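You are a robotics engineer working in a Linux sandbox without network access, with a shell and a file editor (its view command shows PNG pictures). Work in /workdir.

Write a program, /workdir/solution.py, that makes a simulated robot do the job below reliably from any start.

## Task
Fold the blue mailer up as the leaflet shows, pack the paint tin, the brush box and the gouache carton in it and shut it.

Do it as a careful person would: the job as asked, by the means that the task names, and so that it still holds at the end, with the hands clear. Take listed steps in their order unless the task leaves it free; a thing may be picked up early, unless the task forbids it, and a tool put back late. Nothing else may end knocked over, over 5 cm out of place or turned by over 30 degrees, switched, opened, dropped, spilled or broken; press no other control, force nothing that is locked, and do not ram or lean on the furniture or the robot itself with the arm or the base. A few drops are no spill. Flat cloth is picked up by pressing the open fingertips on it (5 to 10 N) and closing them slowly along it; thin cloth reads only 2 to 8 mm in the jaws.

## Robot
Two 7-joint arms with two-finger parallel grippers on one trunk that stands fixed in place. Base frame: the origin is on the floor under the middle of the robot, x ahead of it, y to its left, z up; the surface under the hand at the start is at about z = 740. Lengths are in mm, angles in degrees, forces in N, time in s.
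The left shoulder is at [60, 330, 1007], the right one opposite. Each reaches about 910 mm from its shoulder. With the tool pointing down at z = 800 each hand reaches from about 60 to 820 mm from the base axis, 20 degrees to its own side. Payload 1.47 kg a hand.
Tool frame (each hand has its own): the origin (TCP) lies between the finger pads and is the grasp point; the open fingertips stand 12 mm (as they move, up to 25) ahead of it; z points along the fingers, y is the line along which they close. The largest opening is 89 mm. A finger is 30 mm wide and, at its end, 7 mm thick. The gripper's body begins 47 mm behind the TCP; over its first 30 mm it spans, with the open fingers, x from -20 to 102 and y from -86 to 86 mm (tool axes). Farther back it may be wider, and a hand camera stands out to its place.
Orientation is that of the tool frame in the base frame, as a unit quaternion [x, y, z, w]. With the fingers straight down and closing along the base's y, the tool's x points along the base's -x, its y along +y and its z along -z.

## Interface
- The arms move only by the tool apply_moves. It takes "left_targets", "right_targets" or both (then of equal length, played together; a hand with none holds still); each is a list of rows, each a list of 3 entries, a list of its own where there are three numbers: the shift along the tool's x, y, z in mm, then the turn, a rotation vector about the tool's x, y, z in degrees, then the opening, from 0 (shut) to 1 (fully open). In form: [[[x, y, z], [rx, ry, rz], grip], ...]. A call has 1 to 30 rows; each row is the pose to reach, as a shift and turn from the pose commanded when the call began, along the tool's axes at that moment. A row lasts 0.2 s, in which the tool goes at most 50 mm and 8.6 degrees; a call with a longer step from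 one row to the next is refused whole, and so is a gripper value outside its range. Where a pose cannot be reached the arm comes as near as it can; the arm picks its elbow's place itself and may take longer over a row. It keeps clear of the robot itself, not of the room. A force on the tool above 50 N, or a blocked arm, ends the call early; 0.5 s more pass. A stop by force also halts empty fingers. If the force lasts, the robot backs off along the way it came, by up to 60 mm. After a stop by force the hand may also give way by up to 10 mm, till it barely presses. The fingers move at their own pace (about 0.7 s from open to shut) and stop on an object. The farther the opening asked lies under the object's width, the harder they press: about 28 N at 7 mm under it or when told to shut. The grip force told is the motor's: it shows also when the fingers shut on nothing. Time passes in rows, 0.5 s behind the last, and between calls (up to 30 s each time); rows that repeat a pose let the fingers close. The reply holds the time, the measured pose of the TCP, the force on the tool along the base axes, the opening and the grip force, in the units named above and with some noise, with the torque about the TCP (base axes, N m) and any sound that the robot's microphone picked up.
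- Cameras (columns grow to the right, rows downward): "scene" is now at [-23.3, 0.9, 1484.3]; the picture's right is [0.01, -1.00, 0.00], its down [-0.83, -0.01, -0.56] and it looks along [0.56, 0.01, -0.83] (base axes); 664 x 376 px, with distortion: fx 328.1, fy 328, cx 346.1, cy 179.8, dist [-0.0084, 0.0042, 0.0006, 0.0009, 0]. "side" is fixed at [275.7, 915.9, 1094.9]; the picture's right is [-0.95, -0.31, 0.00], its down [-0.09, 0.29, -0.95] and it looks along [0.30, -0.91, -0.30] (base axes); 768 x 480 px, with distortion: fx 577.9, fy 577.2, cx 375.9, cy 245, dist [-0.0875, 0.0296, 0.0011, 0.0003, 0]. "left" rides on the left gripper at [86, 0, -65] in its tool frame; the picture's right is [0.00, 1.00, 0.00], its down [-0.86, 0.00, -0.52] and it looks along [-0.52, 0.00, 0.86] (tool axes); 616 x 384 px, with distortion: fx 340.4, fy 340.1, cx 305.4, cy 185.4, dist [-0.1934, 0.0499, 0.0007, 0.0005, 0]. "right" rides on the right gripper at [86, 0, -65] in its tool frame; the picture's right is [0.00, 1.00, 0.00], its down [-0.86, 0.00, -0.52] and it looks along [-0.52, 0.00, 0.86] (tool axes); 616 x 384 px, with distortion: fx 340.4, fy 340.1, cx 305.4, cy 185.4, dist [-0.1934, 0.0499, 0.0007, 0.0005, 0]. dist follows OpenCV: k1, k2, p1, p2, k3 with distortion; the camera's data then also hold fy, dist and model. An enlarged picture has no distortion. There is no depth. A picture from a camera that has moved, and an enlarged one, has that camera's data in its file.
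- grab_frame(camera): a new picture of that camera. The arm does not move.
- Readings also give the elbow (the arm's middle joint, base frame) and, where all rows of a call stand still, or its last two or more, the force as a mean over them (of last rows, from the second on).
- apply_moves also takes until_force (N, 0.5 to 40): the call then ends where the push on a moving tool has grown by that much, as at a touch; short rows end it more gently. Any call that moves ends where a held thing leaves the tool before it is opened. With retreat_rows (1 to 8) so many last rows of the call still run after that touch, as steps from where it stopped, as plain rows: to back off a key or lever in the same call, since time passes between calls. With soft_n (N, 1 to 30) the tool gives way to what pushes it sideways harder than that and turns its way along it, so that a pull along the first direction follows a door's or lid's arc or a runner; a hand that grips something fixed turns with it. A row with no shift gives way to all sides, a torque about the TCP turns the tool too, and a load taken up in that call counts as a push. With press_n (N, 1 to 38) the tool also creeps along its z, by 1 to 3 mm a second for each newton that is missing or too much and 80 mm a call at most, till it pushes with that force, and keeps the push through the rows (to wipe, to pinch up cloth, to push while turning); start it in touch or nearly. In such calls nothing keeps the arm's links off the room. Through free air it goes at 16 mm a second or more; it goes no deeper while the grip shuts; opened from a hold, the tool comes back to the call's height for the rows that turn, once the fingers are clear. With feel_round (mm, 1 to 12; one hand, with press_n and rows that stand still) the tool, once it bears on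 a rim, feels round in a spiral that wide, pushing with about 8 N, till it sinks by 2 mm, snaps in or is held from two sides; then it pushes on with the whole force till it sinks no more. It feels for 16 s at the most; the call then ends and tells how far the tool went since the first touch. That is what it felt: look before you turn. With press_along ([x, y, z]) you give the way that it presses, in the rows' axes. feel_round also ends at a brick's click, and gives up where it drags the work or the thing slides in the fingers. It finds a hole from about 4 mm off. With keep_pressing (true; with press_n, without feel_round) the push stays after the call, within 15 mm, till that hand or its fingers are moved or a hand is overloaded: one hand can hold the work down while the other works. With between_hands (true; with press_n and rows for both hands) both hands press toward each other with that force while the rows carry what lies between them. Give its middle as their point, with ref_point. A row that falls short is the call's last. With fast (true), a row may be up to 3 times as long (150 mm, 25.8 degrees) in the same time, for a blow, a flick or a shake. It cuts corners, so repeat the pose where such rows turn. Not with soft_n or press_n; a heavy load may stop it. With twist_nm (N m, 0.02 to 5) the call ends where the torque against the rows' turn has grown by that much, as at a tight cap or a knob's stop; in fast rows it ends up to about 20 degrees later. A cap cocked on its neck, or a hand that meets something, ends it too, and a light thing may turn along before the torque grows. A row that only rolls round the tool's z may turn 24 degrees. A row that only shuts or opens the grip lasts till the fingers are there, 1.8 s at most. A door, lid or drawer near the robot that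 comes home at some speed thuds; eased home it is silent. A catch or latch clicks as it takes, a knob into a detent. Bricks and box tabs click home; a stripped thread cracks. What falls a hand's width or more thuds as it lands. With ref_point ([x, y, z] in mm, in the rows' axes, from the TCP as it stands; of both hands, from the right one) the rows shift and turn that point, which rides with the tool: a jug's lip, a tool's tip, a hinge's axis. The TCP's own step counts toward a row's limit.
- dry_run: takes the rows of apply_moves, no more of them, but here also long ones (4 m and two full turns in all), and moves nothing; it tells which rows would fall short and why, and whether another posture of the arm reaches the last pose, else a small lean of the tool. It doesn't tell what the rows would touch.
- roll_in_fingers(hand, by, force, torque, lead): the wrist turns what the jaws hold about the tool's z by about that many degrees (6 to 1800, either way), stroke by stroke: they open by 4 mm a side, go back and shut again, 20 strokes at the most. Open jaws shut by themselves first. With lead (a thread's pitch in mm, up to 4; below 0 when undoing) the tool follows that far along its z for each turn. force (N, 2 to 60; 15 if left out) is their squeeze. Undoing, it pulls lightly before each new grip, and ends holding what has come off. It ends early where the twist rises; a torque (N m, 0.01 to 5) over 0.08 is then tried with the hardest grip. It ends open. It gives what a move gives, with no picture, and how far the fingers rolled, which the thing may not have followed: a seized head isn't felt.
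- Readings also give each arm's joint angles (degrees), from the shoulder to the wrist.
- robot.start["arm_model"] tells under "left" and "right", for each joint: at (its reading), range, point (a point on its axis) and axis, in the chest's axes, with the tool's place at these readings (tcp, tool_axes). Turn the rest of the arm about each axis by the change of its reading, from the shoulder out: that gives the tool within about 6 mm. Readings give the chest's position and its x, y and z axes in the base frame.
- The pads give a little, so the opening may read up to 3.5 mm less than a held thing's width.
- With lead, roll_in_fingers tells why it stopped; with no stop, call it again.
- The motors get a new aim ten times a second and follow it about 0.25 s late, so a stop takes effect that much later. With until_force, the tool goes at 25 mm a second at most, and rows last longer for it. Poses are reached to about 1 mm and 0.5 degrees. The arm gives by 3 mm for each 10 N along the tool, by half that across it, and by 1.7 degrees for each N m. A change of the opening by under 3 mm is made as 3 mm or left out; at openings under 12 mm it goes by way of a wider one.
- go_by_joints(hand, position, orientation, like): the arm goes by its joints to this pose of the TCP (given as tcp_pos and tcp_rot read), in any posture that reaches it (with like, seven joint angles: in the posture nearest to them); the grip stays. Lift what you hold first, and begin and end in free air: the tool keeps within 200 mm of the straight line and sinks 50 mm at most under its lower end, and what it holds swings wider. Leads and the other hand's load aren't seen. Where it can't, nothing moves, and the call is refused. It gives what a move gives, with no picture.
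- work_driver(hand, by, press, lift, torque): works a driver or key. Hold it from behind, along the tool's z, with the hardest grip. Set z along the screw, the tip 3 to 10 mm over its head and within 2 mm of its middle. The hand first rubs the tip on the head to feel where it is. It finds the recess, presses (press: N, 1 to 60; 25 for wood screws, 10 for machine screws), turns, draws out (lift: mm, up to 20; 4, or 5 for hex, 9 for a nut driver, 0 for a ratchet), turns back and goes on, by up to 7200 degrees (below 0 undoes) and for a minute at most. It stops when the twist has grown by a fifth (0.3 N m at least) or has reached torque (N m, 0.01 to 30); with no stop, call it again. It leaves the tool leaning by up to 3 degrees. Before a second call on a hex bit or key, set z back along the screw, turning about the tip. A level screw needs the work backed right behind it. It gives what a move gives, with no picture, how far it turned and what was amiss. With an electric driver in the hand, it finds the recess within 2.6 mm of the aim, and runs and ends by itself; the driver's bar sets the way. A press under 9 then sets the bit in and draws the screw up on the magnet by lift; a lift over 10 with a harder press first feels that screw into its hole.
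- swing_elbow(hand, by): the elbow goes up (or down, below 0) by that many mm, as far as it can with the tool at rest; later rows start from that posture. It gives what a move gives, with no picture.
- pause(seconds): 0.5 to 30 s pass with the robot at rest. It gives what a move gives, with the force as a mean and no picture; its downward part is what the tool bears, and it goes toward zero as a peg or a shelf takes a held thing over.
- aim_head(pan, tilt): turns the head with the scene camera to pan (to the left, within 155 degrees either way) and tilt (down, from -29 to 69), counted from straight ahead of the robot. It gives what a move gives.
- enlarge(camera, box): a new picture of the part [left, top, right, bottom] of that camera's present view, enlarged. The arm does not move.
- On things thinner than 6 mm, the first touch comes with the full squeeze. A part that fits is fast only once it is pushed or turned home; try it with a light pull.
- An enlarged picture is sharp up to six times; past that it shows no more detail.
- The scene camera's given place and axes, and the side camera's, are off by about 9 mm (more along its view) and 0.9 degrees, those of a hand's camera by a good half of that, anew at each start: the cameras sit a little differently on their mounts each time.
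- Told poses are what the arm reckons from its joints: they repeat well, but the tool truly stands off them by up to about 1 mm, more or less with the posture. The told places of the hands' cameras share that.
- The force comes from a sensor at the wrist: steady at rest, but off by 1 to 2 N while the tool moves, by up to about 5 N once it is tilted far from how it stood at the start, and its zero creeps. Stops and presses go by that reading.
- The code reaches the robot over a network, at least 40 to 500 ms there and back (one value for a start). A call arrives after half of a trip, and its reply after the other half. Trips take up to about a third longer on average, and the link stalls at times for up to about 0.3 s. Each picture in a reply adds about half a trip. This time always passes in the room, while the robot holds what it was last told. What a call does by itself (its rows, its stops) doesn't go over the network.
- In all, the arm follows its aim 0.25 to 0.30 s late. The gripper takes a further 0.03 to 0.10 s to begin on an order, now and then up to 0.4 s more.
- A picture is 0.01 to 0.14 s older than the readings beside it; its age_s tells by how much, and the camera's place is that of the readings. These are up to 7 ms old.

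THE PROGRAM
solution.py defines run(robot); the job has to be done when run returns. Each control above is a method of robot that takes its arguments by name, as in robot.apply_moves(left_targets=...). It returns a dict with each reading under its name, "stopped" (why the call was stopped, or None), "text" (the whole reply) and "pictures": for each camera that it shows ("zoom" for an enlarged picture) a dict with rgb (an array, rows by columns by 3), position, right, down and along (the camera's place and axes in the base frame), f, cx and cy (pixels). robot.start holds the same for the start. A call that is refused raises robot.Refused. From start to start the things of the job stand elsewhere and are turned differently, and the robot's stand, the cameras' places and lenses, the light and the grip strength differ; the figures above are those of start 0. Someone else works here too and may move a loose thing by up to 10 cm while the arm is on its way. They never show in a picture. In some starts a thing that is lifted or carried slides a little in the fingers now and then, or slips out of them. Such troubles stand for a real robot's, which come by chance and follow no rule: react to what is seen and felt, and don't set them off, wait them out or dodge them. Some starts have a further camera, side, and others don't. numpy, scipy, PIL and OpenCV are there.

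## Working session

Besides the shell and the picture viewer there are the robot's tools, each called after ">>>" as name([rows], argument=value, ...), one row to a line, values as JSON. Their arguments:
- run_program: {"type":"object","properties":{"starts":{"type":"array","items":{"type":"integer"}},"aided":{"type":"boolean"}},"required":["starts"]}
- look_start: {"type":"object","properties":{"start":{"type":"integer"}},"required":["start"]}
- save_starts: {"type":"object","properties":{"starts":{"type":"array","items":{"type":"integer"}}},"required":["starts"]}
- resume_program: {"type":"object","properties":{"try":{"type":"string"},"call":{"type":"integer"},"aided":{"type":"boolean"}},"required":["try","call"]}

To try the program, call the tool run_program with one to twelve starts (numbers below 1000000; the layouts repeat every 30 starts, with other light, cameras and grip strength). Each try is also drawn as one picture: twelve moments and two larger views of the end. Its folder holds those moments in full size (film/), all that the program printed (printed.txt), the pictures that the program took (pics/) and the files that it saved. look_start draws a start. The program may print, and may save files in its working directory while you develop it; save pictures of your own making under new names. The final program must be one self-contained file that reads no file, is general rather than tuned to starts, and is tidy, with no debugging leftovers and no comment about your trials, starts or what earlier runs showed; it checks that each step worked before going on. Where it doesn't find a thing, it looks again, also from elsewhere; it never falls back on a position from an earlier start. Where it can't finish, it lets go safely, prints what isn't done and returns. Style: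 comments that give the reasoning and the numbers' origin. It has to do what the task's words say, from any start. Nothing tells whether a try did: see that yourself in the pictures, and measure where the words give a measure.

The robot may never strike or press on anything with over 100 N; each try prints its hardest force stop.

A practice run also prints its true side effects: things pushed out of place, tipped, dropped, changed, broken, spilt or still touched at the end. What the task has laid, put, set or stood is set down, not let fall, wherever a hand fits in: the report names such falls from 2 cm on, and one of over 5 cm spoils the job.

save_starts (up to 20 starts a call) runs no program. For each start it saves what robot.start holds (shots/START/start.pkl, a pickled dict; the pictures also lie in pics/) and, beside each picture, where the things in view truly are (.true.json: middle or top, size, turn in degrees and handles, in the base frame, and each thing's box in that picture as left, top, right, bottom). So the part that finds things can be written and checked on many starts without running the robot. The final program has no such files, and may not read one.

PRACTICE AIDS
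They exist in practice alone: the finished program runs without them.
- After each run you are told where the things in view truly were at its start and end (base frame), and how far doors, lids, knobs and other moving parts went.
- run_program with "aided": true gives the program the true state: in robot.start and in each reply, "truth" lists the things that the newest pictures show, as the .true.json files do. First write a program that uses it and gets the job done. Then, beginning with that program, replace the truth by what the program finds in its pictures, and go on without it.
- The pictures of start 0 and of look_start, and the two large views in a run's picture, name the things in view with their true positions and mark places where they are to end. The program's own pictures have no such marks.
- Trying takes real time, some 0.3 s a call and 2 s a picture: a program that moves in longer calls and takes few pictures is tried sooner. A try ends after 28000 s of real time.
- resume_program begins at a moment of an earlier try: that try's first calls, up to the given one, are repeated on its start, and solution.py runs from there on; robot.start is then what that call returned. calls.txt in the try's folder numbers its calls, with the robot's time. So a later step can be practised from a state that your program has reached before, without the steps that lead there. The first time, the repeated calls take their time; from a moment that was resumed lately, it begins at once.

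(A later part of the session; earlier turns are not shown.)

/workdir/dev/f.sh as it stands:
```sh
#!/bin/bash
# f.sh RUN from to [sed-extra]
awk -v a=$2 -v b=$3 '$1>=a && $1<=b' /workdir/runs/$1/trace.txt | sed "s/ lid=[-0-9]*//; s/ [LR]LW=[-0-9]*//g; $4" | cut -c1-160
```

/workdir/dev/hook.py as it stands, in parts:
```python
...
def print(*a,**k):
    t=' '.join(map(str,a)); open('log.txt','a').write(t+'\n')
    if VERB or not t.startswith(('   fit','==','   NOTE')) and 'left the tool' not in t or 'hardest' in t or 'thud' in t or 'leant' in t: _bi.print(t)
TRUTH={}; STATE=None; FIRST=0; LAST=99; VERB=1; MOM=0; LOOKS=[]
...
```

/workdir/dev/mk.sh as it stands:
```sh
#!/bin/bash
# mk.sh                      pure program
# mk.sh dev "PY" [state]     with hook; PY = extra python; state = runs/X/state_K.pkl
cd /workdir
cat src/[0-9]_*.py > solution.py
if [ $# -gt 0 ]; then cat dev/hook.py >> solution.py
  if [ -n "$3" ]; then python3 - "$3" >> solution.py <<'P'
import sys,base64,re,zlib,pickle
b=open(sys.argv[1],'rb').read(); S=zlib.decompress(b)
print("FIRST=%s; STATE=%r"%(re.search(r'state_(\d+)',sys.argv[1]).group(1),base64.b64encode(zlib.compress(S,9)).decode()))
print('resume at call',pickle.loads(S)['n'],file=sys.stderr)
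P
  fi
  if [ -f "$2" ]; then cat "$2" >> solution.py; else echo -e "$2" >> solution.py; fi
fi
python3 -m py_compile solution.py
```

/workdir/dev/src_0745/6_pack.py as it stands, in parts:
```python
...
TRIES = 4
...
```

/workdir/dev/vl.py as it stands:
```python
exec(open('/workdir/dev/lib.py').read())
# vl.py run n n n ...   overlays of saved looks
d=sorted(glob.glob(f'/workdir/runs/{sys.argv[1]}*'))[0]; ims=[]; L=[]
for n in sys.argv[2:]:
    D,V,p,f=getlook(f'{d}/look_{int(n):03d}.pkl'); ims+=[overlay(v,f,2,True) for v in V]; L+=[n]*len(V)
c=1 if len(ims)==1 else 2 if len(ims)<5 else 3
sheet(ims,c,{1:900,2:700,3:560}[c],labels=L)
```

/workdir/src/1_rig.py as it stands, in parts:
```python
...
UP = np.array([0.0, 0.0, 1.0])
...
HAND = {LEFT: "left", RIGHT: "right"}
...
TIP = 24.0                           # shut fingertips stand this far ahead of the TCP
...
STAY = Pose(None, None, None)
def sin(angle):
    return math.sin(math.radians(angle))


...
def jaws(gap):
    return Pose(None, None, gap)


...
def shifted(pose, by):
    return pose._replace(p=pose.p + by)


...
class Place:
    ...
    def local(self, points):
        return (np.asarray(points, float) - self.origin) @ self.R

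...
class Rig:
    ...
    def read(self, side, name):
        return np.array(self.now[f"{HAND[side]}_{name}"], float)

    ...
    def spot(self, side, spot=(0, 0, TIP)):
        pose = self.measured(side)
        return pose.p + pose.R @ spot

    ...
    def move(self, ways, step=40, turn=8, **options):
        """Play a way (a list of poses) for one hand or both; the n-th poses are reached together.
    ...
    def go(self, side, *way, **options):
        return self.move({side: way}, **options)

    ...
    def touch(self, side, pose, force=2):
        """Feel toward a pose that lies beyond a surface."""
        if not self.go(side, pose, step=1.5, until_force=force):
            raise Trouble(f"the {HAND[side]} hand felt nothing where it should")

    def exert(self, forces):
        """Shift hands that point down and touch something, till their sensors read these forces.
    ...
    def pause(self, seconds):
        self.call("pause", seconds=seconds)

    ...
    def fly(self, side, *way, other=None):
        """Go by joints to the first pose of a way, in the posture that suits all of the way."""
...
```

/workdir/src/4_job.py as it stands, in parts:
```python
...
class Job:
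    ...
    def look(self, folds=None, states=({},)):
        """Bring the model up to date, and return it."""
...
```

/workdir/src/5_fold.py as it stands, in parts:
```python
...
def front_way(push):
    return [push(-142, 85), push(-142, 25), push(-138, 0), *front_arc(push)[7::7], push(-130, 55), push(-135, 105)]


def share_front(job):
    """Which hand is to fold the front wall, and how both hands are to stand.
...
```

>>> run_program(starts=[8,1,0,11,22,10,12], aided=true)

```text
start 8: the program ran to its end; ended at 847 s after 391 calls; force stops 0; side effects: none; picture: runs/082_start8/film.png
truly, at the start (base frame, mm): blue mailer middle [535.0, 232.0, 741.0], turned -113.0 degrees; paint tin middle [696.0, -209.0, 757.0], turned -39.0 degrees; blue mailer inside top [539.0, 231.0, 743.0], turned -113.0 degrees; brush box middle [647.0, -270.0, 757.0], turned -39.0 degrees; gouache carton middle [605.0, -322.0, 757.0], turned -39.0 degrees; goods board middle [652.0, -264.0, 744.0], turned -39.0 degrees; blue mailer right front ear middle [399.0, 151.0, 741.0], turned to -0.0 degrees (shut 90.0, open 0.0); blue mailer front wall middle [447.0, 269.0, 741.0], turned to 0.0 degrees (shut 90.0, open 0.0); blue mailer right outer wall middle [482.0, 105.0, 741.0], turned to 0.0 degrees (shut 90.0, open 0.0); blue mailer right wall top middle [468.0, 70.0, 741.0], turned to 0.0 degrees (shut 90.0, open 0.0); blue mailer right inner wall middle [453.0, 36.0, 741.0], turned to 0.0 degrees (shut 90.0, open 0.0); blue mailer right back ear middle [574.0, 78.0, 741.0], turned to 0.0 degrees (shut 90.0, open 0.0); blue mailer back wall middle [624.0, 195.0, 741.0], turned to -0.0 degrees (shut 90.0, open 0.0); blue mailer left front ear middle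 [497.0, 386.0, 741.0], turned to -0.0 degrees (shut 90.0, open 0.0); blue mailer left outer wall middle [588.0, 360.0, 741.0], turned to 0.0 degrees (shut 90.0, open 0.0); blue mailer right lid wing middle [666.0, 50.0, 741.0], turned to 0.0 degrees (shut 90.0, open 0.0)
truly, at the end (base frame, mm): blue mailer middle [453.0, 139.0, 741.0], turned -94.0 degrees; paint tin middle [453.0, 139.0, 751.0], turned -93.0 degrees; blue mailer inside top [457.0, 139.0, 743.0], turned -94.0 degrees; brush box middle [454.0, 141.0, 767.0], turned -94.0 degrees; gouache carton middle [454.0, 140.0, 783.0], turned -94.0 degrees; blue mailer left wall top middle [460.0, 239.0, 810.0], turned to 92.1 degrees (shut 90.0, open 0.0); blue mailer left front ear middle [426.0, 241.0, 775.0], turned to 89.5 degrees (shut 90.0, open 0.0); blue mailer left outer wall middle [460.0, 242.0, 776.0], turned to 89.6 degrees (shut 90.0, open 0.0); blue mailer left lid wing middle [460.0, 231.0, 782.0], turned to 89.2 degrees (shut 90.0, open 0.0); blue mailer left inner wall middle [460.0, 235.0, 776.0], turned to 87.3 degrees (shut 90.0, open 0.0); blue mailer left back ear middle [493.0, 237.0, 774.0], turned to 89.6 degrees (shut 90.0, open 0.0); goods board middle [652.0, -264.0, 744.0], turned -39.0 degrees; blue mailer lid middle [454.0, 139.0, 808.0], turned to 91.1 degrees (shut 90.0, open 0.0); blue mailer right wall top middle [447.0, 39.0, 811.0], turned to 86.6 degrees (shut 90.0, open 0.0); blue mailer front wall middle [392.0, 143.0, 776.0], turned to 89.3 degrees (shut 90.0, open 0.0); blue mailer tuck flap middle [395.0, 143.0, 775.0], turned to 88.5 degrees (shut 90.0, open 0.0)
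truly, parts that move: blue mailer right front ear turns from 90 (shut) to 0 (open) degrees: -0 at the start, -0 to 137.5 on the way, 89.5 at the end; blue mailer front wall turns from 90 (shut) to 0 (open) degrees: 0 at the start, 0 to 104.3 on the way, 89.3 at the end; blue mailer right outer wall turns from 90 (shut) to 0 (open) degrees: 0 at the start, -0.4 to 90.3 on the way, 89.6 at the end; blue mailer right wall top turns from 90 (shut) to 0 (open) degrees: 0 at the start, -0.1 to 88 on the way, 86.6 at the end; blue mailer right inner wall turns from 90 (shut) to 0 (open) degrees: 0 at the start, 0 to 110.5 on the way, 92.8 at the end; blue mailer right back ear turns from 90 (shut) to 0 (open) degrees: 0 at the start, -31.3 to 141.2 on the way, 89.5 at the end; blue mailer back wall turns from 90 (shut) to 0 (open) degrees: -0 at the start, -0 to 91.1 on the way, 91.1 at the end; blue mailer left front ear turns from 90 (shut) to 0 (open) degrees: -0 at the start, -0 to 134.6 on the way, 89.5 at the end
   at call 73 BW=82 FW=88 LBE=-6 RBE=-6 lid=-4
Trouble in folding up the back wall: the back wall stands at 53 degrees only.
The mailer is folded, packed and shut.
BW=91 FW=89 LBE=90 LFE=90 LIW=87 LLW=89 LOW=90 LWT=92 RBE=90 RFE=90 RIW=93 RLW=89 ROW=90 RWT=87 TF=88 lid=91

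start 1: the program ran to its end; ended at 705 s after 352 calls; force stops 0; side effects: none; picture: runs/082_start1/film.png
truly, at the start (base frame, mm): blue mailer middle [410.0, 220.0, 741.0], turned -149.0 degrees; paint tin middle [503.0, -342.0, 757.0], turned -174.0 degrees; blue mailer inside top [413.0, 217.0, 743.0], turned -149.0 degrees; brush box middle [495.0, -265.0, 757.0], turned -174.0 degrees; gouache carton middle [489.0, -198.0, 757.0], turned -174.0 degrees; goods board middle [496.0, -272.0, 744.0], turned -174.0 degrees; blue mailer back wall middle [460.0, 138.0, 741.0], turned to -0.0 degrees (shut 90.0, open 0.0); blue mailer lid middle [508.0, 57.0, 741.0], turned to 0.0 degrees (shut 90.0, open 0.0); blue mailer right back ear middle [350.0, 73.0, 741.0], turned to 0.0 degrees (shut 90.0, open 0.0); blue mailer right lid wing middle [408.0, -4.0, 741.0], turned to 0.0 degrees (shut 90.0, open 0.0); blue mailer left back ear middle [569.0, 204.0, 741.0], turned to 0.0 degrees (shut 90.0, open 0.0); blue mailer right outer wall middle [292.0, 149.0, 741.0], turned to -0.0 degrees (shut 90.0, open 0.0); blue mailer left lid wing middle [610.0, 117.0, 741.0], turned to 0.0 degrees (shut 90.0, open 0.0); blue mailer tuck flap middle [555.0, -21.0, 741.0], turned to -0.0 degrees (shut 90.0, open 0.0); blue mailer right wall top middle [260.0, 130.0, 741.0], turned to 0.0 degrees (shut 90.0, open 0.0); blue mailer left outer wall middle [529.0, 291.0, 741.0], turned to 0.0 degrees (shut 90.0, open 0.0)
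truly, at the end (base frame, mm): blue mailer middle [454.0, 142.0, 741.0], turned -95.0 degrees; paint tin middle [453.0, 141.0, 751.0], turned -95.0 degrees; blue mailer inside top [458.0, 142.0, 743.0], turned -95.0 degrees; brush box middle [454.0, 143.0, 767.0], turned -95.0 degrees; gouache carton middle [454.0, 142.0, 783.0], turned -95.0 degrees; goods board middle [496.0, -272.0, 744.0], turned -174.0 degrees; blue mailer left wall top middle [462.0, 242.0, 810.0], turned to 92.4 degrees (shut 90.0, open 0.0); blue mailer left front ear middle [428.0, 244.0, 775.0], turned to 89.5 degrees (shut 90.0, open 0.0); blue mailer left outer wall middle [462.0, 245.0, 776.0], turned to 89.6 degrees (shut 90.0, open 0.0); blue mailer left lid wing middle [462.0, 233.0, 782.0], turned to 90.2 degrees (shut 90.0, open 0.0); blue mailer left inner wall middle [462.0, 238.0, 776.0], turned to 87.0 degrees (shut 90.0, open 0.0); blue mailer left back ear middle [495.0, 239.0, 774.0], turned to 89.6 degrees (shut 90.0, open 0.0); blue mailer lid middle [454.0, 142.0, 808.0], turned to 91.1 degrees (shut 90.0, open 0.0); blue mailer front wall middle [392.0, 147.0, 776.0], turned to 89.3 degrees (shut 90.0, open 0.0); blue mailer tuck flap middle [395.0, 147.0, 775.0], turned to 88.5 degrees (shut 90.0, open 0.0); blue mailer right wall top middle [446.0, 42.0, 811.0], turned to 86.1 degrees (shut 90.0, open 0.0)
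truly, parts that move: blue mailer back wall turns from 90 (shut) to 0 (open) degrees: -0 at the start, -0 to 93.2 on the way, 91.1 at the end; blue mailer lid turns from 90 (shut) to 0 (open) degrees: 0 at the start, -93.2 to 91.1 on the way, 91.1 at the end; blue mailer right back ear turns from 90 (shut) to 0 (open) degrees: 0 at the start, -33.8 to 140.4 on the way, 89.5 at the end; blue mailer right lid wing turns from 90 (shut) to 0 (open) degrees: 0 at the start, -1.4 to 172 on the way, 89.2 at the end; blue mailer left back ear turns from 90 (shut) to 0 (open) degrees: 0 at the start, -63.2 to 140.7 on the way, 89.6 at the end; blue mailer right outer wall turns from 90 (shut) to 0 (open) degrees: -0 at the start, -0 to 90.3 on the way, 89.6 at the end; blue mailer left lid wing turns from 90 (shut) to 0 (open) degrees: 0 at the start, -2.2 to 172 on the way, 90.2 at the end; blue mailer tuck flap turns from 90 (shut) to 0 (open) degrees: -0 at the start, -1.3 to 120.2 on the way, 88.5 at the end
   WALL 2 -55
The mailer is folded, packed and shut.
BW=91 FW=89 LBE=90 LFE=90 LIW=87 LLW=90 LOW=90 LWT=92 RBE=90 RFE=90 RIW=93 RLW=89 ROW=90 RWT=86 TF=88 lid=91

start 0: the program ran to its end; ended at 916 s after 418 calls; force stops 0; side effects: none; picture: runs/082_start0/film.png
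truly, at the start (base frame, mm): blue mailer middle [510.0, 226.0, 741.0], turned -120.0 degrees; paint tin middle [546.0, -226.0, 757.0], turned -57.0 degrees; blue mailer inside top [514.0, 224.0, 743.0], turned -120.0 degrees; brush box middle [480.0, -268.0, 757.0], turned -57.0 degrees; gouache carton middle [424.0, -304.0, 757.0], turned -57.0 degrees; blue mailer right front ear middle [365.0, 163.0, 741.0], turned to -0.0 degrees (shut 90.0, open 0.0); blue mailer right outer wall middle [441.0, 107.0, 741.0], turned to 0.0 degrees (shut 90.0, open 0.0); blue mailer right wall top middle [422.0, 74.0, 741.0], turned to 0.0 degrees (shut 90.0, open 0.0); blue mailer front wall middle [427.0, 274.0, 741.0], turned to 0.0 degrees (shut 90.0, open 0.0); goods board middle [487.0, -264.0, 744.0], turned -57.0 degrees; blue mailer right inner wall middle [404.0, 42.0, 741.0], turned to 0.0 degrees (shut 90.0, open 0.0); blue mailer right back ear middle [529.0, 69.0, 741.0], turned to 0.0 degrees (shut 90.0, open 0.0); blue mailer back wall middle [594.0, 178.0, 741.0], turned to -0.0 degrees (shut 90.0, open 0.0); blue mailer left front ear middle [492.0, 384.0, 741.0], turned to -0.0 degrees (shut 90.0, open 0.0); blue mailer left outer wall middle [579.0, 346.0, 741.0], turned to 0.0 degrees (shut 90.0, open 0.0); blue mailer right lid wing middle [617.0, 29.0, 741.0], turned to 0.0 degrees (shut 90.0, open 0.0)
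truly, at the end (base frame, mm): blue mailer middle [454.0, 139.0, 741.0], turned -93.0 degrees; paint tin middle [455.0, 139.0, 751.0], turned -93.0 degrees; blue mailer inside top [458.0, 138.0, 743.0], turned -93.0 degrees; brush box middle [455.0, 140.0, 767.0], turned -93.0 degrees; gouache carton middle [455.0, 140.0, 783.0], turned -92.0 degrees; goods board middle [487.0, -264.0, 744.0], turned -57.0 degrees; blue mailer left wall top middle [459.0, 239.0, 810.0], turned to 91.8 degrees (shut 90.0, open 0.0); blue mailer left front ear middle [425.0, 241.0, 775.0], turned to 89.5 degrees (shut 90.0, open 0.0); blue mailer left outer wall middle [460.0, 242.0, 776.0], turned to 89.6 degrees (shut 90.0, open 0.0); blue mailer left lid wing middle [460.0, 231.0, 782.0], turned to 89.2 degrees (shut 90.0, open 0.0); blue mailer left inner wall middle [459.0, 235.0, 776.0], turned to 87.6 degrees (shut 90.0, open 0.0); blue mailer left back ear middle [493.0, 237.0, 774.0], turned to 89.6 degrees (shut 90.0, open 0.0); blue mailer lid middle [454.0, 139.0, 808.0], turned to 91.1 degrees (shut 90.0, open 0.0); blue mailer right wall top middle [448.0, 39.0, 811.0], turned to 89.5 degrees (shut 90.0, open 0.0); blue mailer front wall middle [392.0, 142.0, 776.0], turned to 89.3 degrees (shut 90.0, open 0.0); blue mailer tuck flap middle [395.0, 142.0, 775.0], turned to 88.5 degrees (shut 90.0, open 0.0)
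truly, parts that move: blue mailer right front ear turns from 90 (shut) to 0 (open) degrees: -0 at the start, -0 to 138.4 on the way, 89.5 at the end; blue mailer right outer wall turns from 90 (shut) to 0 (open) degrees: 0 at the start, 0 to 90.3 on the way, 89.6 at the end; blue mailer right wall top turns from 90 (shut) to 0 (open) degrees: 0 at the start, 0 to 90.4 on the way, 89.5 at the end; blue mailer front wall turns from 90 (shut) to 0 (open) degrees: 0 at the start, 0 to 104.2 on the way, 89.3 at the end; blue mailer right inner wall turns from 90 (shut) to 0 (open) degrees: 0 at the start, 0 to 114.3 on the way, 89.9 at the end; blue mailer right back ear turns from 90 (shut) to 0 (open) degrees: 0 at the start, -26.6 to 140 on the way, 89.5 at the end; blue mailer back wall turns from 90 (shut) to 0 (open) degrees: -0 at the start, -0 to 100.2 on the way, 91.1 at the end; blue mailer left front ear turns from 90 (shut) to 0 (open) degrees: -0 at the start, -0.1 to 138.7 on the way, 89.5 at the end
   WALL 2 -62
   at call 48 
Trouble in folding up the front wall: the front wall stands at 1 degrees only.
   at call 77 
Trouble in folding up the front wall: the front wall stands at 1 degrees only.
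The mailer is folded, packed and shut.
BW=91 FW=89 LBE=90 LFE=90 LIW=88 LLW=89 LOW=90 LWT=92 RBE=90 RFE=90 RIW=90 RLW=89 ROW=90 RWT=90 TF=88 lid=91

start 11: the program ran to its end; ended at 946 s after 421 calls; force stops 1, the hardest at 50 N; side effects: none; picture: runs/082_start11/film.png
truly, at the start (base frame, mm): blue mailer middle [474.0, 235.0, 741.0], turned -126.0 degrees; paint tin middle [574.0, -245.0, 757.0], turned -123.0 degrees; blue mailer inside top [477.0, 232.0, 743.0], turned -126.0 degrees; brush box middle [509.0, -203.0, 757.0], turned -123.0 degrees; gouache carton middle [453.0, -166.0, 757.0], turned -123.0 degrees; blue mailer right outer wall middle [394.0, 122.0, 741.0], turned to 0.0 degrees (shut 90.0, open 0.0); blue mailer right front ear middle [323.0, 186.0, 741.0], turned to -0.0 degrees (shut 90.0, open 0.0); blue mailer front wall middle [396.0, 290.0, 741.0], turned to 0.0 degrees (shut 90.0, open 0.0); blue mailer right wall top middle [372.0, 92.0, 741.0], turned to 0.0 degrees (shut 90.0, open 0.0); goods board middle [516.0, -207.0, 744.0], turned -123.0 degrees; blue mailer right back ear middle [477.0, 76.0, 741.0], turned to 0.0 degrees (shut 90.0, open 0.0); blue mailer back wall middle [552.0, 179.0, 741.0], turned to -0.0 degrees (shut 90.0, open 0.0); blue mailer right inner wall middle [350.0, 61.0, 741.0], turned to 0.0 degrees (shut 90.0, open 0.0); blue mailer left outer wall middle [554.0, 347.0, 741.0], turned to 0.0 degrees (shut 90.0, open 0.0); blue mailer left front ear middle [471.0, 393.0, 741.0], turned to -0.0 degrees (shut 90.0, open 0.0); blue mailer right lid wing middle [560.0, 28.0, 741.0], turned to 0.0 degrees (shut 90.0, open 0.0)
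truly, at the end (base frame, mm): blue mailer middle [457.0, 142.0, 741.0], turned -95.0 degrees; paint tin middle [458.0, 141.0, 751.0], turned -94.0 degrees; blue mailer inside top [461.0, 142.0, 743.0], turned -95.0 degrees; brush box middle [458.0, 142.0, 767.0], turned -95.0 degrees; gouache carton middle [458.0, 142.0, 783.0], turned -95.0 degrees; goods board middle [516.0, -207.0, 744.0], turned -123.0 degrees; blue mailer left wall top middle [465.0, 242.0, 810.0], turned to 92.2 degrees (shut 90.0, open 0.0); blue mailer left front ear middle [430.0, 244.0, 775.0], turned to 89.5 degrees (shut 90.0, open 0.0); blue mailer left outer wall middle [465.0, 245.0, 776.0], turned to 89.6 degrees (shut 90.0, open 0.0); blue mailer left lid wing middle [465.0, 234.0, 782.0], turned to 89.2 degrees (shut 90.0, open 0.0); blue mailer left inner wall middle [464.0, 238.0, 776.0], turned to 87.2 degrees (shut 90.0, open 0.0); blue mailer left back ear middle [498.0, 239.0, 774.0], turned to 89.6 degrees (shut 90.0, open 0.0); blue mailer lid middle [457.0, 142.0, 808.0], turned to 91.1 degrees (shut 90.0, open 0.0); blue mailer front wall middle [395.0, 147.0, 776.0], turned to 89.3 degrees (shut 90.0, open 0.0); blue mailer tuck flap middle [398.0, 147.0, 775.0], turned to 88.5 degrees (shut 90.0, open 0.0); blue mailer right wall top middle [449.0, 42.0, 811.0], turned to 88.7 degrees (shut 90.0, open 0.0)
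truly, parts that move: blue mailer right outer wall turns from 90 (shut) to 0 (open) degrees: 0 at the start, 0 to 90.4 on the way, 89.6 at the end; blue mailer right front ear turns from 90 (shut) to 0 (open) degrees: -0 at the start, -0.2 to 138.3 on the way, 89.5 at the end; blue mailer front wall turns from 90 (shut) to 0 (open) degrees: 0 at the start, 0 to 102.9 on the way, 89.3 at the end; blue mailer right wall top turns from 90 (shut) to 0 (open) degrees: 0 at the start, -0.1 to 91 on the way, 88.7 at the end; blue mailer right back ear turns from 90 (shut) to 0 (open) degrees: 0 at the start, -23.3 to 139.9 on the way, 89.5 at the end; blue mailer back wall turns from 90 (shut) to 0 (open) degrees: -0 at the start, -0 to 93.8 on the way, 91.1 at the end; blue mailer right inner wall turns from 90 (shut) to 0 (open) degrees: 0 at the start, 0 to 112.5 on the way, 90.7 at the end; blue mailer left outer wall turns from 90 (shut) to 0 (open) degrees: 0 at the start, 0 to 90 on the way, 89.6 at the end
   WALL 2 -17
   at call 45 FW=5
Trouble in folding up the front wall: the front wall stands at 6 degrees only.
   STOP 62 stopped in row 8 (right hand): the force on the tool passed its limit at 50 N (the readings are from after the stop); the commande
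   at call 62 FW=5
Trouble in folding up the front wall: stopped in row 8 (right hand): the force on the tool passed its limit at 50 N (the readings are from after the stop); the commanded pose is now the measured one.
The mailer is folded, packed and shut.
BW=91 FW=89 LBE=90 LFE=90 LIW=87 LLW=89 LOW=90 LWT=92 RBE=90 RFE=90 RIW=91 RLW=89 ROW=90 RWT=89 TF=88 lid=91

start 22: the program ran to its end; ended at 713 s after 353 calls; force stops 0; side effects: none; picture: runs/082_start22/film.png
truly, at the start (base frame, mm): blue mailer middle [554.0, 261.0, 741.0], turned -114.0 degrees; paint tin middle [491.0, -128.0, 757.0], turned 52.0 degrees; blue mailer inside top [558.0, 260.0, 743.0], turned -114.0 degrees; brush box middle [553.0, -175.0, 757.0], turned 52.0 degrees; gouache carton middle [605.0, -216.0, 757.0], turned 52.0 degrees; goods board middle [546.0, -170.0, 744.0], turned 52.0 degrees; blue mailer right front ear middle [416.0, 183.0, 741.0], turned to -0.0 degrees (shut 90.0, open 0.0); blue mailer front wall middle [466.0, 300.0, 741.0], turned to 0.0 degrees (shut 90.0, open 0.0); blue mailer right outer wall middle [498.0, 135.0, 741.0], turned to 0.0 degrees (shut 90.0, open 0.0); blue mailer right wall top middle [483.0, 100.0, 741.0], turned to 0.0 degrees (shut 90.0, open 0.0); blue mailer right inner wall middle [468.0, 66.0, 741.0], turned to 0.0 degrees (shut 90.0, open 0.0); blue mailer right back ear middle [589.0, 106.0, 741.0], turned to 0.0 degrees (shut 90.0, open 0.0); blue mailer left front ear middle [518.0, 416.0, 741.0], turned to -0.0 degrees (shut 90.0, open 0.0); blue mailer back wall middle [642.0, 223.0, 741.0], turned to -0.0 degrees (shut 90.0, open 0.0); blue mailer right lid wing middle [681.0, 77.0, 741.0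], turned to 0.0 degrees (shut 90.0, open 0.0); blue mailer left outer wall middle [609.0, 388.0, 741.0], turned to 0.0 degrees (shut 90.0, open 0.0)
truly, at the end (base frame, mm): blue mailer middle [453.0, 140.0, 741.0], turned -95.0 degrees; paint tin middle [452.0, 140.0, 751.0], turned 85.0 degrees; blue mailer inside top [457.0, 140.0, 743.0], turned -95.0 degrees; brush box middle [452.0, 142.0, 767.0], turned 84.0 degrees; gouache carton middle [452.0, 142.0, 783.0], turned 84.0 degrees; blue mailer left wall top middle [461.0, 240.0, 810.0], turned to 92.7 degrees (shut 90.0, open 0.0); blue mailer left front ear middle [427.0, 243.0, 775.0], turned to 89.5 degrees (shut 90.0, open 0.0); blue mailer left outer wall middle [461.0, 243.0, 776.0], turned to 89.6 degrees (shut 90.0, open 0.0); goods board middle [546.0, -170.0, 744.0], turned 52.0 degrees; blue mailer left lid wing middle [461.0, 232.0, 782.0], turned to 90.2 degrees (shut 90.0, open 0.0); blue mailer left inner wall middle [460.0, 236.0, 776.0], turned to 86.7 degrees (shut 90.0, open 0.0); blue mailer left back ear middle [494.0, 237.0, 774.0], turned to 89.6 degrees (shut 90.0, open 0.0); blue mailer lid middle [453.0, 140.0, 808.0], turned to 91.1 degrees (shut 90.0, open 0.0); blue mailer right wall top middle [445.0, 40.0, 811.0], turned to 88.7 degrees (shut 90.0, open 0.0); blue mailer front wall middle [391.0, 145.0, 776.0], turned to 89.3 degrees (shut 90.0, open 0.0); blue mailer tuck flap middle [394.0, 145.0, 775.0], turned to 88.5 degrees (shut 90.0, open 0.0)
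truly, parts that move: blue mailer right front ear turns from 90 (shut) to 0 (open) degrees: -0 at the start, -0 to 137.5 on the way, 89.5 at the end; blue mailer front wall turns from 90 (shut) to 0 (open) degrees: 0 at the start, 0 to 105.1 on the way, 89.3 at the end; blue mailer right outer wall turns from 90 (shut) to 0 (open) degrees: 0 at the start, 0 to 90.3 on the way, 89.6 at the end; blue mailer right wall top turns from 90 (shut) to 0 (open) degrees: 0 at the start, 0 to 90.3 on the way, 88.7 at the end; blue mailer right inner wall turns from 90 (shut) to 0 (open) degrees: 0 at the start, 0 to 109.7 on the way, 90.7 at the end; blue mailer right back ear turns from 90 (shut) to 0 (open) degrees: 0 at the start, -35.8 to 142.7 on the way, 89.5 at the end; blue mailer left front ear turns from 90 (shut) to 0 (open) degrees: -0 at the start, -0 to 136.4 on the way, 89.5 at the end; blue mailer back wall turns from 90 (shut) to 0 (open) degrees: -0 at the start, -0 to 97.7 on the way, 91.1 at the end
The mailer is folded, packed and shut.
BW=91 FW=89 LBE=90 LFE=90 LIW=87 LLW=90 LOW=90 LWT=93 RBE=90 RFE=90 RIW=91 RLW=89 ROW=90 RWT=89 TF=88 lid=91

start 10: the program ran to its end; ended at 735 s after 359 calls; force stops 0; side effects: none; picture: runs/082_start10/film.png
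truly, at the start (base frame, mm): blue mailer middle [532.0, 275.0, 741.0], turned -62.0 degrees; paint tin middle [623.0, -216.0, 757.0], turned -132.0 degrees; blue mailer inside top [536.0, 276.0, 743.0], turned -62.0 degrees; brush box middle [565.0, -164.0, 757.0], turned -132.0 degrees; gouache carton middle [515.0, -120.0, 757.0], turned -132.0 degrees; goods board middle [571.0, -170.0, 744.0], turned -132.0 degrees; blue mailer front wall middle [448.0, 229.0, 741.0], turned to 0.0 degrees (shut 90.0, open 0.0); blue mailer right front ear middle [510.0, 117.0, 741.0], turned to -0.0 degrees (shut 90.0, open 0.0); blue mailer left front ear middle [388.0, 342.0, 741.0], turned to -0.0 degrees (shut 90.0, open 0.0); blue mailer right outer wall middle [598.0, 153.0, 741.0], turned to 0.0 degrees (shut 90.0, open 0.0); blue mailer right wall top middle [616.0, 120.0, 741.0], turned to 0.0 degrees (shut 90.0, open 0.0); blue mailer left outer wall middle [467.0, 396.0, 741.0], turned to 0.0 degrees (shut 90.0, open 0.0); blue mailer right inner wall middle [634.0, 87.0, 741.0], turned to 0.0 degrees (shut 90.0, open 0.0); blue mailer back wall middle [617.0, 320.0, 741.0], turned to -0.0 degrees (shut 90.0, open 0.0); blue mailer left wall top middle [449.0, 429.0, 741.0], turned to 0.0 degrees (shut 90.0, open 0.0); blue mailer right back ear middle [676.0, 207.0, 741.0], turned to 0.0 degrees (shut 90.0, open 0.0)
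truly, at the end (base frame, mm): blue mailer middle [455.0, 137.0, 741.0], turned -95.0 degrees; paint tin middle [454.0, 137.0, 751.0], turned -95.0 degrees; blue mailer inside top [459.0, 137.0, 743.0], turned -95.0 degrees; brush box middle [454.0, 139.0, 767.0], turned -95.0 degrees; gouache carton middle [454.0, 138.0, 783.0], turned -95.0 degrees; blue mailer left wall top middle [464.0, 237.0, 810.0], turned to 92.3 degrees (shut 90.0, open 0.0); blue mailer left front ear middle [430.0, 240.0, 775.0], turned to 89.5 degrees (shut 90.0, open 0.0); blue mailer left outer wall middle [464.0, 240.0, 776.0], turned to 89.6 degrees (shut 90.0, open 0.0); blue mailer left lid wing middle [464.0, 228.0, 782.0], turned to 90.3 degrees (shut 90.0, open 0.0); blue mailer left inner wall middle [464.0, 233.0, 776.0], turned to 87.1 degrees (shut 90.0, open 0.0); goods board middle [571.0, -170.0, 744.0], turned -132.0 degrees; blue mailer left back ear middle [497.0, 234.0, 774.0], turned to 89.6 degrees (shut 90.0, open 0.0); blue mailer lid middle [455.0, 137.0, 808.0], turned to 91.1 degrees (shut 90.0, open 0.0); blue mailer right wall top middle [446.0, 37.0, 811.0], turned to 86.4 degrees (shut 90.0, open 0.0); blue mailer front wall middle [393.0, 143.0, 776.0], turned to 89.3 degrees (shut 90.0, open 0.0); blue mailer tuck flap middle [396.0, 142.0, 775.0], turned to 88.5 degrees (shut 90.0, open 0.0)
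truly, parts that move: blue mailer front wall turns from 90 (shut) to 0 (open) degrees: 0 at the start, 0 to 104.5 on the way, 89.3 at the end; blue mailer right front ear turns from 90 (shut) to 0 (open) degrees: -0 at the start, -0.2 to 138.7 on the way, 89.5 at the end; blue mailer left front ear turns from 90 (shut) to 0 (open) degrees: -0 at the start, -0 to 136.9 on the way, 89.5 at the end; blue mailer right outer wall turns from 90 (shut) to 0 (open) degrees: 0 at the start, 0 to 90.4 on the way, 89.6 at the end; blue mailer right wall top turns from 90 (shut) to 0 (open) degrees: 0 at the start, 0 to 87 on the way, 86.4 at the end; blue mailer left outer wall turns from 90 (shut) to 0 (open) degrees: 0 at the start, -0.1 to 90 on the way, 89.6 at the end; blue mailer right inner wall turns from 90 (shut) to 0 (open) degrees: 0 at the start, 0 to 111.2 on the way, 93 at the end; blue mailer back wall turns from 90 (shut) to 0 (open) degrees: -0 at the start, -0 to 91.2 on the way, 91.1 at the end
   WALL 2 -15
The mailer is folded, packed and shut.
BW=91 FW=89 LBE=90 LFE=90 LIW=87 LLW=90 LOW=90 LWT=92 RBE=90 RFE=90 RIW=93 RLW=89 ROW=90 RWT=86 TF=88 lid=91

start 12: the program ran to its end; ended at 875 s after 366 calls; force stops 0; side effects: none; picture: runs/082_start12/film.png
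truly, at the start (base frame, mm): blue mailer middle [450.0, 284.0, 741.0], turned -117.0 degrees; paint tin middle [357.0, -205.0, 757.0], turned 102.0 degrees; blue mailer inside top [453.0, 282.0, 743.0], turned -117.0 degrees; brush box middle [433.0, -189.0, 757.0], turned 102.0 degrees; gouache carton middle [499.0, -175.0, 757.0], turned 102.0 degrees; goods board middle [425.0, -191.0, 744.0], turned 102.0 degrees; blue mailer right inner wall middle [355.0, 94.0, 741.0], turned to 0.0 degrees (shut 90.0, open 0.0); blue mailer front wall middle [364.0, 327.0, 741.0], turned to 0.0 degrees (shut 90.0, open 0.0); blue mailer right lid wing middle [568.0, 93.0, 741.0], turned to 0.0 degrees (shut 90.0, open 0.0); blue mailer right front ear middle [308.0, 212.0, 741.0], turned to -0.0 degrees (shut 90.0, open 0.0); blue mailer right back ear middle [477.0, 128.0, 741.0], turned to 0.0 degrees (shut 90.0, open 0.0); blue mailer right outer wall middle [388.0, 161.0, 741.0], turned to 0.0 degrees (shut 90.0, open 0.0); blue mailer right wall top middle [371.0, 127.0, 741.0], turned to 0.0 degrees (shut 90.0, open 0.0); blue mailer back wall middle [536.0, 241.0, 741.0], turned to -0.0 degrees (shut 90.0, open 0.0); blue mailer left front ear middle [422.0, 441.0, 741.0], turned to -0.0 degrees (shut 90.0, open 0.0); blue mailer left outer wall middle [511.0, 408.0, 741.0], turned to 0.0 degrees (shut 90.0, open 0.0)
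truly, at the end (base frame, mm): blue mailer middle [453.0, 139.0, 741.0], turned -95.0 degrees; paint tin middle [453.0, 139.0, 751.0], turned 85.0 degrees; blue mailer inside top [457.0, 139.0, 743.0], turned -95.0 degrees; brush box middle [456.0, 144.0, 767.0], turned 85.0 degrees; gouache carton middle [455.0, 141.0, 783.0], turned 85.0 degrees; goods board middle [425.0, -191.0, 744.0], turned 102.0 degrees; blue mailer left wall top middle [461.0, 239.0, 811.0], turned to 89.9 degrees (shut 90.0, open 0.0); blue mailer left front ear middle [427.0, 242.0, 775.0], turned to 89.5 degrees (shut 90.0, open 0.0); blue mailer left outer wall middle [462.0, 242.0, 776.0], turned to 89.6 degrees (shut 90.0, open 0.0); blue mailer left lid wing middle [461.0, 231.0, 782.0], turned to 89.2 degrees (shut 90.0, open 0.0); blue mailer left inner wall middle [461.0, 235.0, 777.0], turned to 89.5 degrees (shut 90.0, open 0.0); blue mailer left back ear middle [494.0, 236.0, 774.0], turned to 89.6 degrees (shut 90.0, open 0.0); blue mailer lid middle [453.0, 139.0, 808.0], turned to 91.1 degrees (shut 90.0, open 0.0); blue mailer right wall top middle [445.0, 39.0, 811.0], turned to 87.1 degrees (shut 90.0, open 0.0); blue mailer front wall middle [391.0, 144.0, 776.0], turned to 89.3 degrees (shut 90.0, open 0.0); blue mailer tuck flap middle [394.0, 144.0, 775.0], turned to 88.5 degrees (shut 90.0, open 0.0)
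truly, parts that move: blue mailer right inner wall turns from 90 (shut) to 0 (open) degrees: 0 at the start, 0 to 110.9 on the way, 92.2 at the end; blue mailer front wall turns from 90 (shut) to 0 (open) degrees: 0 at the start, 0 to 101.9 on the way, 89.3 at the end; blue mailer right lid wing turns from 90 (shut) to 0 (open) degrees: 0 at the start, -1.1 to 172 on the way, 89.2 at the end; blue mailer right front ear turns from 90 (shut) to 0 (open) degrees: -0 at the start, -0.3 to 140.1 on the way, 89.5 at the end; blue mailer right back ear turns from 90 (shut) to 0 (open) degrees: 0 at the start, -22.8 to 140 on the way, 89.5 at the end; blue mailer right outer wall turns from 90 (shut) to 0 (open) degrees: 0 at the start, 0 to 90.4 on the way, 89.6 at the end; blue mailer right wall top turns from 90 (shut) to 0 (open) degrees: 0 at the start, 0 to 88 on the way, 87.1 at the end; blue mailer back wall turns from 90 (shut) to 0 (open) degrees: -0 at the start, -0 to 100.8 on the way, 91.1 at the end
The mailer is folded, packed and shut.
BW=91 FW=89 LBE=90 LFE=90 LIW=90 LLW=89 LOW=90 LWT=90 RBE=90 RFE=90 RIW=92 RLW=89 ROW=90 RWT=87 TF=88 lid=91
```

```bash
cd /workdir; dev/f.sh 082_start0 25 44; echo; dev/f.sh 082_start0 83 102; echo; dev/f.sh 082_start11 25 42;echo;  dev/f.sh 082_start11 52 63
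```

```text
25 apply 44s |l -45,-145,7 F0,-0,0 g0 |r -51,35,13 F0,0,-0 g0 |  @2,-0,1 -0
26 apply 46s |l -45,-145,7 F0,-0,-0 g0 |r -51,36,5 F0,0,0 g0 |  @2,-0,1 -0
27 apply 48s |l -45,-144,1 F-0,0,0 g0 |r -51,36,5 F1,0,-0 g0 |  @2,-0,1 -0
28 apply 50s |l -45,-145,1 F-0,0,0 g0 |r -52,33,5 F2,3,6 g0 |  @0,-2,1 -0
29 apply 52s |l -45,-144,1 F0,0,0 g0 |r -52,33,4 F4,4,11 g0 |  @0,-2,1 -0
30 apply 53s |l -45,-144,1 F-0,0,0 g0 |r -52,33,4 F4,6,15 g0 |  @0,-2,1 -0
31 apply 55s |l -45,-144,1 F0,0,0 g0 |r -52,33,4 F2,6,18 g0 |  @0,-2,1 -0
32 apply 56s |l -45,-144,1 F-0,0,0 g0 |r -52,32,4 F-1,8,20 g0 |  @0,-2,1 -0
33 apply 58s |l -45,-144,1 F0,0,0 g0 |r -52,32,4 F5,6,24 g0 |  @0,-2,1 -0
34 apply 60s |l -44,-136,1 F-2,-13,8 g0 |r -52,32,4 F5,7,23 g0 |  @0,-2,1 -0
35 apply 62s |l -44,-136,1 F-0,-16,6 g0 |r -52,32,4 F-2,7,20 g0 |  @0,-2,1 -0
36 apply 63s |l -44,-136,1 F0,-16,4 g0 |r -52,32,4 F5,7,23 g0 |  @0,-2,1 -0
37 apply 65s |l -44,-136,1 F0,-16,5 g0 |r -52,32,4 F-2,8,20 g0 |  @0,-2,1 -0
38 apply 66s |l -44,-136,1 F-0,-16,5 g0 |r -52,32,4 F5,7,23 g0 |  @0,-2,1 -0
39 apply 68s |l -44,-136,1 F0,-16,5 g0 |r -52,32,4 F-2,7,20 g0 |  @0,-2,1 -0
40 apply 69s |l -44,-135,1 F1,-16,3 g0 |r -52,32,4 F3,7,23 g0 |  @0,-2,1 -0
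41 apply 73s |l -44,-112,39 F-0,0,1 g0 |r -52,33,4 F5,7,24 g0 |  @-0,-1,1 -0
42 apply 80s |l -44,-54,54 F-0,0,-0 g0 |r -52,32,4 F5,6,23 g0 |  @-0,-1,1 -0
43 apply 81s |l -45,-137,55 F-0,-0,1 g0 |r -52,32,4 F4,6,23 g0 |  @-0,-1,1 -0
44 apply 83s |l -45,-137,55 F-0,0,0 g0 |r -50,35,73 F0,0,-1 g0 |  @2,-3,1 -0

83 apply 169s |l -45,-149,25 F0,0,0 g0 |r -51,35,28 F0,0,-1 g0 |  @1,-0,1 -0
85 apply 170s |l -45,-144,7 F-0,0,0 g0 |r -51,35,13 F0,-0,-1 g0 |  @2,0,1 -0
86 apply 173s |l -45,-144,7 F-0,-0,0 g0 |r -51,36,5 F-0,0,0 g0 |  @1,-0,1 -0
87 apply 175s |l -45,-144,1 F0,1,0 g0 |r -51,36,5 F0,-0,-0 g0 |  @1,-0,1 -0
88 apply 177s |l -45,-144,1 F0,1,0 g0 |r -52,33,5 F2,2,6 g0 |  @-0,-1,1 -0
89 apply 178s |l -45,-144,1 F0,1,0 g0 |r -52,33,4 F2,4,10 g0 |  @-0,-1,1 -0
90 apply 180s |l -45,-144,1 F0,1,0 g0 |r -52,33,4 F4,5,15 g0 |  @-0,-1,1 -0
91 apply 182s |l -44,-144,1 F0,1,0 g0 |r -52,33,4 F3,7,18 g0 |  @-0,-1,1 -0
92 apply 183s |l -44,-144,1 F0,1,0 g0 |r -52,33,4 F2,7,20 g0 |  @-0,-1,1 -0
93 apply 185s |l -45,-144,1 F0,1,0 g0 |r -52,33,4 F-1,7,20 g0 |  @-0,-1,1 -0
94 apply 187s |l -45,-136,1 F0,-13,9 g0 |r -52,33,4 F-1,8,20 g0 |  @-0,-1,1 -0
95 apply 189s |l -45,-136,1 F-3,-15,5 g0 |r -52,33,4 F5,6,23 g0 |  @-0,-1,1 -0
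96 apply 190s |l -45,-135,1 F2,-16,5 g0 |r -52,33,4 F-3,7,19 g0 |  @-0,-1,1 -0
97 apply 191s |l -45,-136,1 F-3,-16,4 g0 |r -52,33,4 F2,7,22 g0 |  @-0,-1,1 -0
98 apply 196s |l -43,-122,37 F2,-19,8 g0 |r -52,34,4 F3,7,22 g0 | FW=32 @0,0,1 -0
99 apply 202s |l -44,-53,57 F1,-1,7 g0 |r -52,34,4 F3,7,23 g0 | FW=104 @0,0,1 -0
100 apply 204s |l -44,-136,56 F-0,-0,1 g0 |r -52,34,4 F3,7,23 g0 | FW=57 @0,0,1 -0
101 apply 205s |l -45,-137,55 F0,-0,0 g0 |r -50,36,73 F0,-0,-0 g0 | FW=57 @3,-2,1 -0
102 go_by 209s |l -45,-136,55 F0,0,0 g0 | FW=57 @3,-2,1 -0

26 apply 47s |l -44,-144,7 F-0,-0,-0 g0 |r -51,35,12 F-0,0,-0 g0 |  @-0,-1,1 -0
27 apply 49s |l -44,-144,7 F-0,-0,0 g0 |r -51,35,5 F-0,0,0 g0 |  @-0,-1,1 -0
28 apply 51s |l -44,-144,1 F-0,-0,-0 g0 |r -50,35,5 F0,0,0 g0 |  @-0,-1,1 -0
29 apply 53s |l -44,-144,1 F-0,-0,-0 g0 |r -52,33,5 F2,3,6 g0 |  @-1,-2,1 -0
30 apply 55s |l -44,-144,1 F-0,-0,-0 g0 |r -52,32,4 F3,4,11 g0 |  @-1,-2,1 -0
31 apply 57s |l -44,-144,1 F-0,-0,-0 g0 |r -52,32,4 F4,6,16 g0 |  @-1,-2,1 -0
32 apply 58s |l -44,-144,1 F-0,-0,-0 g0 |r -52,32,4 F-0,7,17 g0 |  @-1,-2,1 -0
33 apply 60s |l -44,-144,1 F-0,-0,-0 g0 |r -52,32,4 F3,7,21 g0 |  @-1,-2,1 -0
34 apply 61s |l -44,-144,1 F-0,-0,-0 g0 |r -52,32,4 F2,7,22 g0 |  @-0,-3,1 -0
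35 apply 64s |l -45,-137,1 F-2,-18,9 g0 |r -52,32,4 F1,7,22 g0 |  @-0,-3,1 -0
36 apply 66s |l -45,-137,1 F-1,-16,4 g0 |r -52,32,4 F1,7,22 g0 |  @-0,-3,1 -0
37 apply 67s |l -45,-137,1 F-1,-16,3 g0 |r -52,32,4 F1,7,22 g0 |  @-1,-2,1 -0
38 apply 71s |l -44,-114,38 F0,-1,-0 g0 |r -52,32,4 F2,7,22 g0 | FW=5 @-1,-0,1 1
39 apply 78s |l -45,-54,54 F1,-1,-0 g0 |r -52,32,4 F2,7,22 g0 | FW=5 @-1,-0,1 1
40 apply 79s |l -45,-137,55 F-0,-0,-0 g0 |r -52,32,4 F1,8,22 g0 | FW=5 @-1,-0,1 1
41 apply 81s |l -45,-137,54 F-0,-0,-0 g0 |r -51,35,73 F-0,-0,0 g0 | FW=5 @2,-2,2 1
42 go_by 85s |l -45,-137,54 F-0,-0,-0 g0 | FW=5 @2,-2,2 1

53 apply 107s |l -44,-144,7 F-0,-0,-0 g0 |r -50,35,12 F-0,0,-0 g0 | FW=5 @0,-1,2 -0
54 apply 109s |l -45,-144,7 F-0,-0,-0 g0 |r -51,35,5 F-0,-0,0 g0 | FW=5 @0,-1,1 -0
55 apply 112s |l -45,-144,1 F-0,-0,0 g0 |r -51,35,5 F-0,-0,-0 g0 | FW=5 @0,-1,1 -0
56 apply 113s |l -45,-144,1 F-0,-0,0 g0 |r -52,33,5 F1,2,6 g0 | FW=5 @-0,-1,1 -0
57 apply 115s |l -45,-145,1 F-1,-1,0 g0 |r -53,32,5 F4,5,11 g0 | FW=5 @-0,-1,1 -0
58 apply 117s |l -45,-145,1 F-1,-1,0 g0 |r -53,32,4 F4,6,16 g0 | FW=5 @-0,-1,1 -0
59 apply 118s |l -45,-145,1 F-0,-2,0 g0 |r -53,32,4 F0,8,17 g0 | FW=5 @0,-2,1 -0
60 apply 120s |l -45,-145,1 F-1,-2,0 g0 |r -53,32,4 F4,7,22 g0 | FW=5 @0,-2,1 -0
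61 apply 122s |l -45,-145,1 F-0,-2,0 g0 |r -53,32,4 F-2,8,21 g0 | FW=5 @0,-2,1 -0
62 apply 124s |l -44,-143,1 F-0,-0,-0 g0 |r -53,32,6 F-0,-1,1 g0 | FW=5 @-1,3,1 -0
63 apply 125s |l -44,-144,1 F-0,-0,-0 g0 |r -53,32,6 F-0,-1,2 g0 | FW=5 @-1,3,1 -0
```

```bash
cd /workdir; dev/f.sh 082_start8 25 42; grep "fit 7[0-9]" runs/082_start8/log.txt; python3 dev/vl.py 082_start8 73
```

```text
25 apply 43s |l -45,-144,8 F0,-0,0 g0 |r -51,36,12 F0,0,0 g0 |  @0,-1,1 -1
26 apply 45s |l -45,-144,7 F0,0,0 g0 |r -51,35,5 F0,-0,1 g0 |  @0,-1,1 -1
27 apply 47s |l -45,-144,1 F0,-0,1 g0 |r -51,35,5 F0,-0,1 g0 |  @0,-1,1 -1
28 apply 49s |l -45,-144,1 F0,-0,0 g0 |r -52,34,4 F1,2,6 g0 |  @-1,-1,1 -1
29 apply 51s |l -45,-144,1 F0,-0,1 g0 |r -52,32,3 F4,4,11 g0 |  @-1,-3,1 -1
30 apply 53s |l -45,-144,1 F0,0,0 g0 |r -52,32,3 F2,6,14 g0 |  @-1,-3,1 -1
31 apply 54s |l -45,-144,1 F0,-0,0 g0 |r -52,32,3 F0,8,17 g0 |  @-1,-3,1 -1
32 apply 56s |l -45,-144,1 F0,-0,0 g0 |r -52,32,3 F4,6,22 g0 |  @-1,-3,1 -1
33 apply 57s |l -45,-144,1 F0,-0,0 g0 |r -52,32,3 F1,7,22 g0 |  @-1,-3,1 -1
34 apply 60s |l -45,-138,0 F1,-16,11 g0 |r -52,32,3 F1,7,21 g0 |  @-1,-3,1 -1
35 apply 61s |l -45,-138,0 F-2,-14,4 g0 |r -52,32,3 F1,7,21 g0 |  @-1,-3,1 -1
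36 apply 62s |l -45,-138,0 F-1,-16,5 g0 |r -52,32,3 F1,7,21 g0 |  @-1,-3,1 -1
37 apply 64s |l -45,-138,1 F1,-16,4 g0 |r -52,32,3 F1,7,21 g0 |  @-1,-3,1 -1
38 apply 68s |l -44,-124,36 F1,-18,7 g0 |r -52,32,3 F0,8,21 g0 | FW=32 @-1,-1,1 0
39 apply 74s |l -44,-54,57 F2,-1,6 g0 |r -52,32,3 F1,8,21 g0 | FW=104 @-1,-1,1 0
40 apply 76s |l -45,-136,55 F0,0,0 g0 |r -52,32,3 F1,7,21 g0 | FW=57 @-1,-1,1 0
41 apply 77s |l -45,-137,55 F0,0,0 g0 |r -51,36,73 F0,0,0 g0 | FW=57 @1,-3,1 0
42 go_by 81s |l -45,-137,55 F0,-0,0 g0 | FW=57 @1,-3,1 0
   fit 73 s0.75 c642 (456,243,-66) e(5,-0,0)t2 back=54/82 lid=28/-4? LW=11/-1
   fit 73 s0.77 c641 (455,246,-66) e(4,3,0)t2 back=53/82 lid=28/-4? LW=13/-1
```

```bash
cd /workdir; cat > dev/x.py <<'E'
VERB=1
def exp(job):
    rig=job.rig; job.look({"front":20}); rig.move({side: [jaws(0)] for side in HAND})
    _, folder, push, bear, swept = share_front(job)
    holder, place = -folder, job.box.place
    way = front_way(push)
    rig.fly(folder, *way); rig.go(folder, way[1])
    rig.fly(holder, bear(70), bear(3), other=swept); rig.go(holder, bear(25))
    rig.move({holder: [bear(10), STAY, STAY], folder: [push(-138, 7)]})
    unloaded = {side: rig.read(side, "force") for side in HAND}
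    rig.touch(holder, bear(-12)); rig.touch(folder, push(-138, -15))
    table = place.local(rig.spot(folder))[2]
    holding = {holder: unloaded[holder] + place.R @ (0, 8, 29)}
    rig.exert(holding)
    def st(t):
        fw=TRUTH['front wall']['now']; tip=place.local(rig.spot(folder))
        print(f"{t}: FW {fw:.1f} edge {68.5*sin(fw):.1f} tip v{tip[1]:.1f} w{tip[2]-table:.1f} slip {tip[2]-table-68.5*sin(fw):.1f} F",place.R.T@(rig.read(folder,'force')-unloaded[folder]),'H',place.R.T@rig.read(holder,'force'),place.local(TRUTH['blue mailer']['centre'])[:2])
    for N,step,lean in ((17,2.5,0),(17,8,0),(12,2.5,0),(17,2.5,4),(17,2.5,-4),(17,1,0)):
        rig.go(folder, push(-138, table+3,lean),push(-138, table-1,lean), push(-123, table - 1,lean), STAY, STAY, step=2.5)
        rig.exert({folder: unloaded[folder] + place.R @ (0, -N, 2)})
        st(f'N{N} step{step} lean{lean} loaded')
        t=rig.told[folder]; w0=place.local(t.p+t.R@(0,0,TIP))[2]
        rig.go(folder, shifted(t,UP*(table+11-w0)), step=step); st('  up')
        rig.pause(2); st('  +2s')
        rig.go(folder, push(-140, table+11,lean), push(-140,table+4), step=5)
    rig.go(folder,push(-140,50)); rig.go(holder,bear(50))
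STEPS=[('x',exp)]; FIRST=0; TRIES=1
E
dev/mk.sh dev dev/x.py runs/082_start0/state_1.pkl
```

```text
resume at call 17
```

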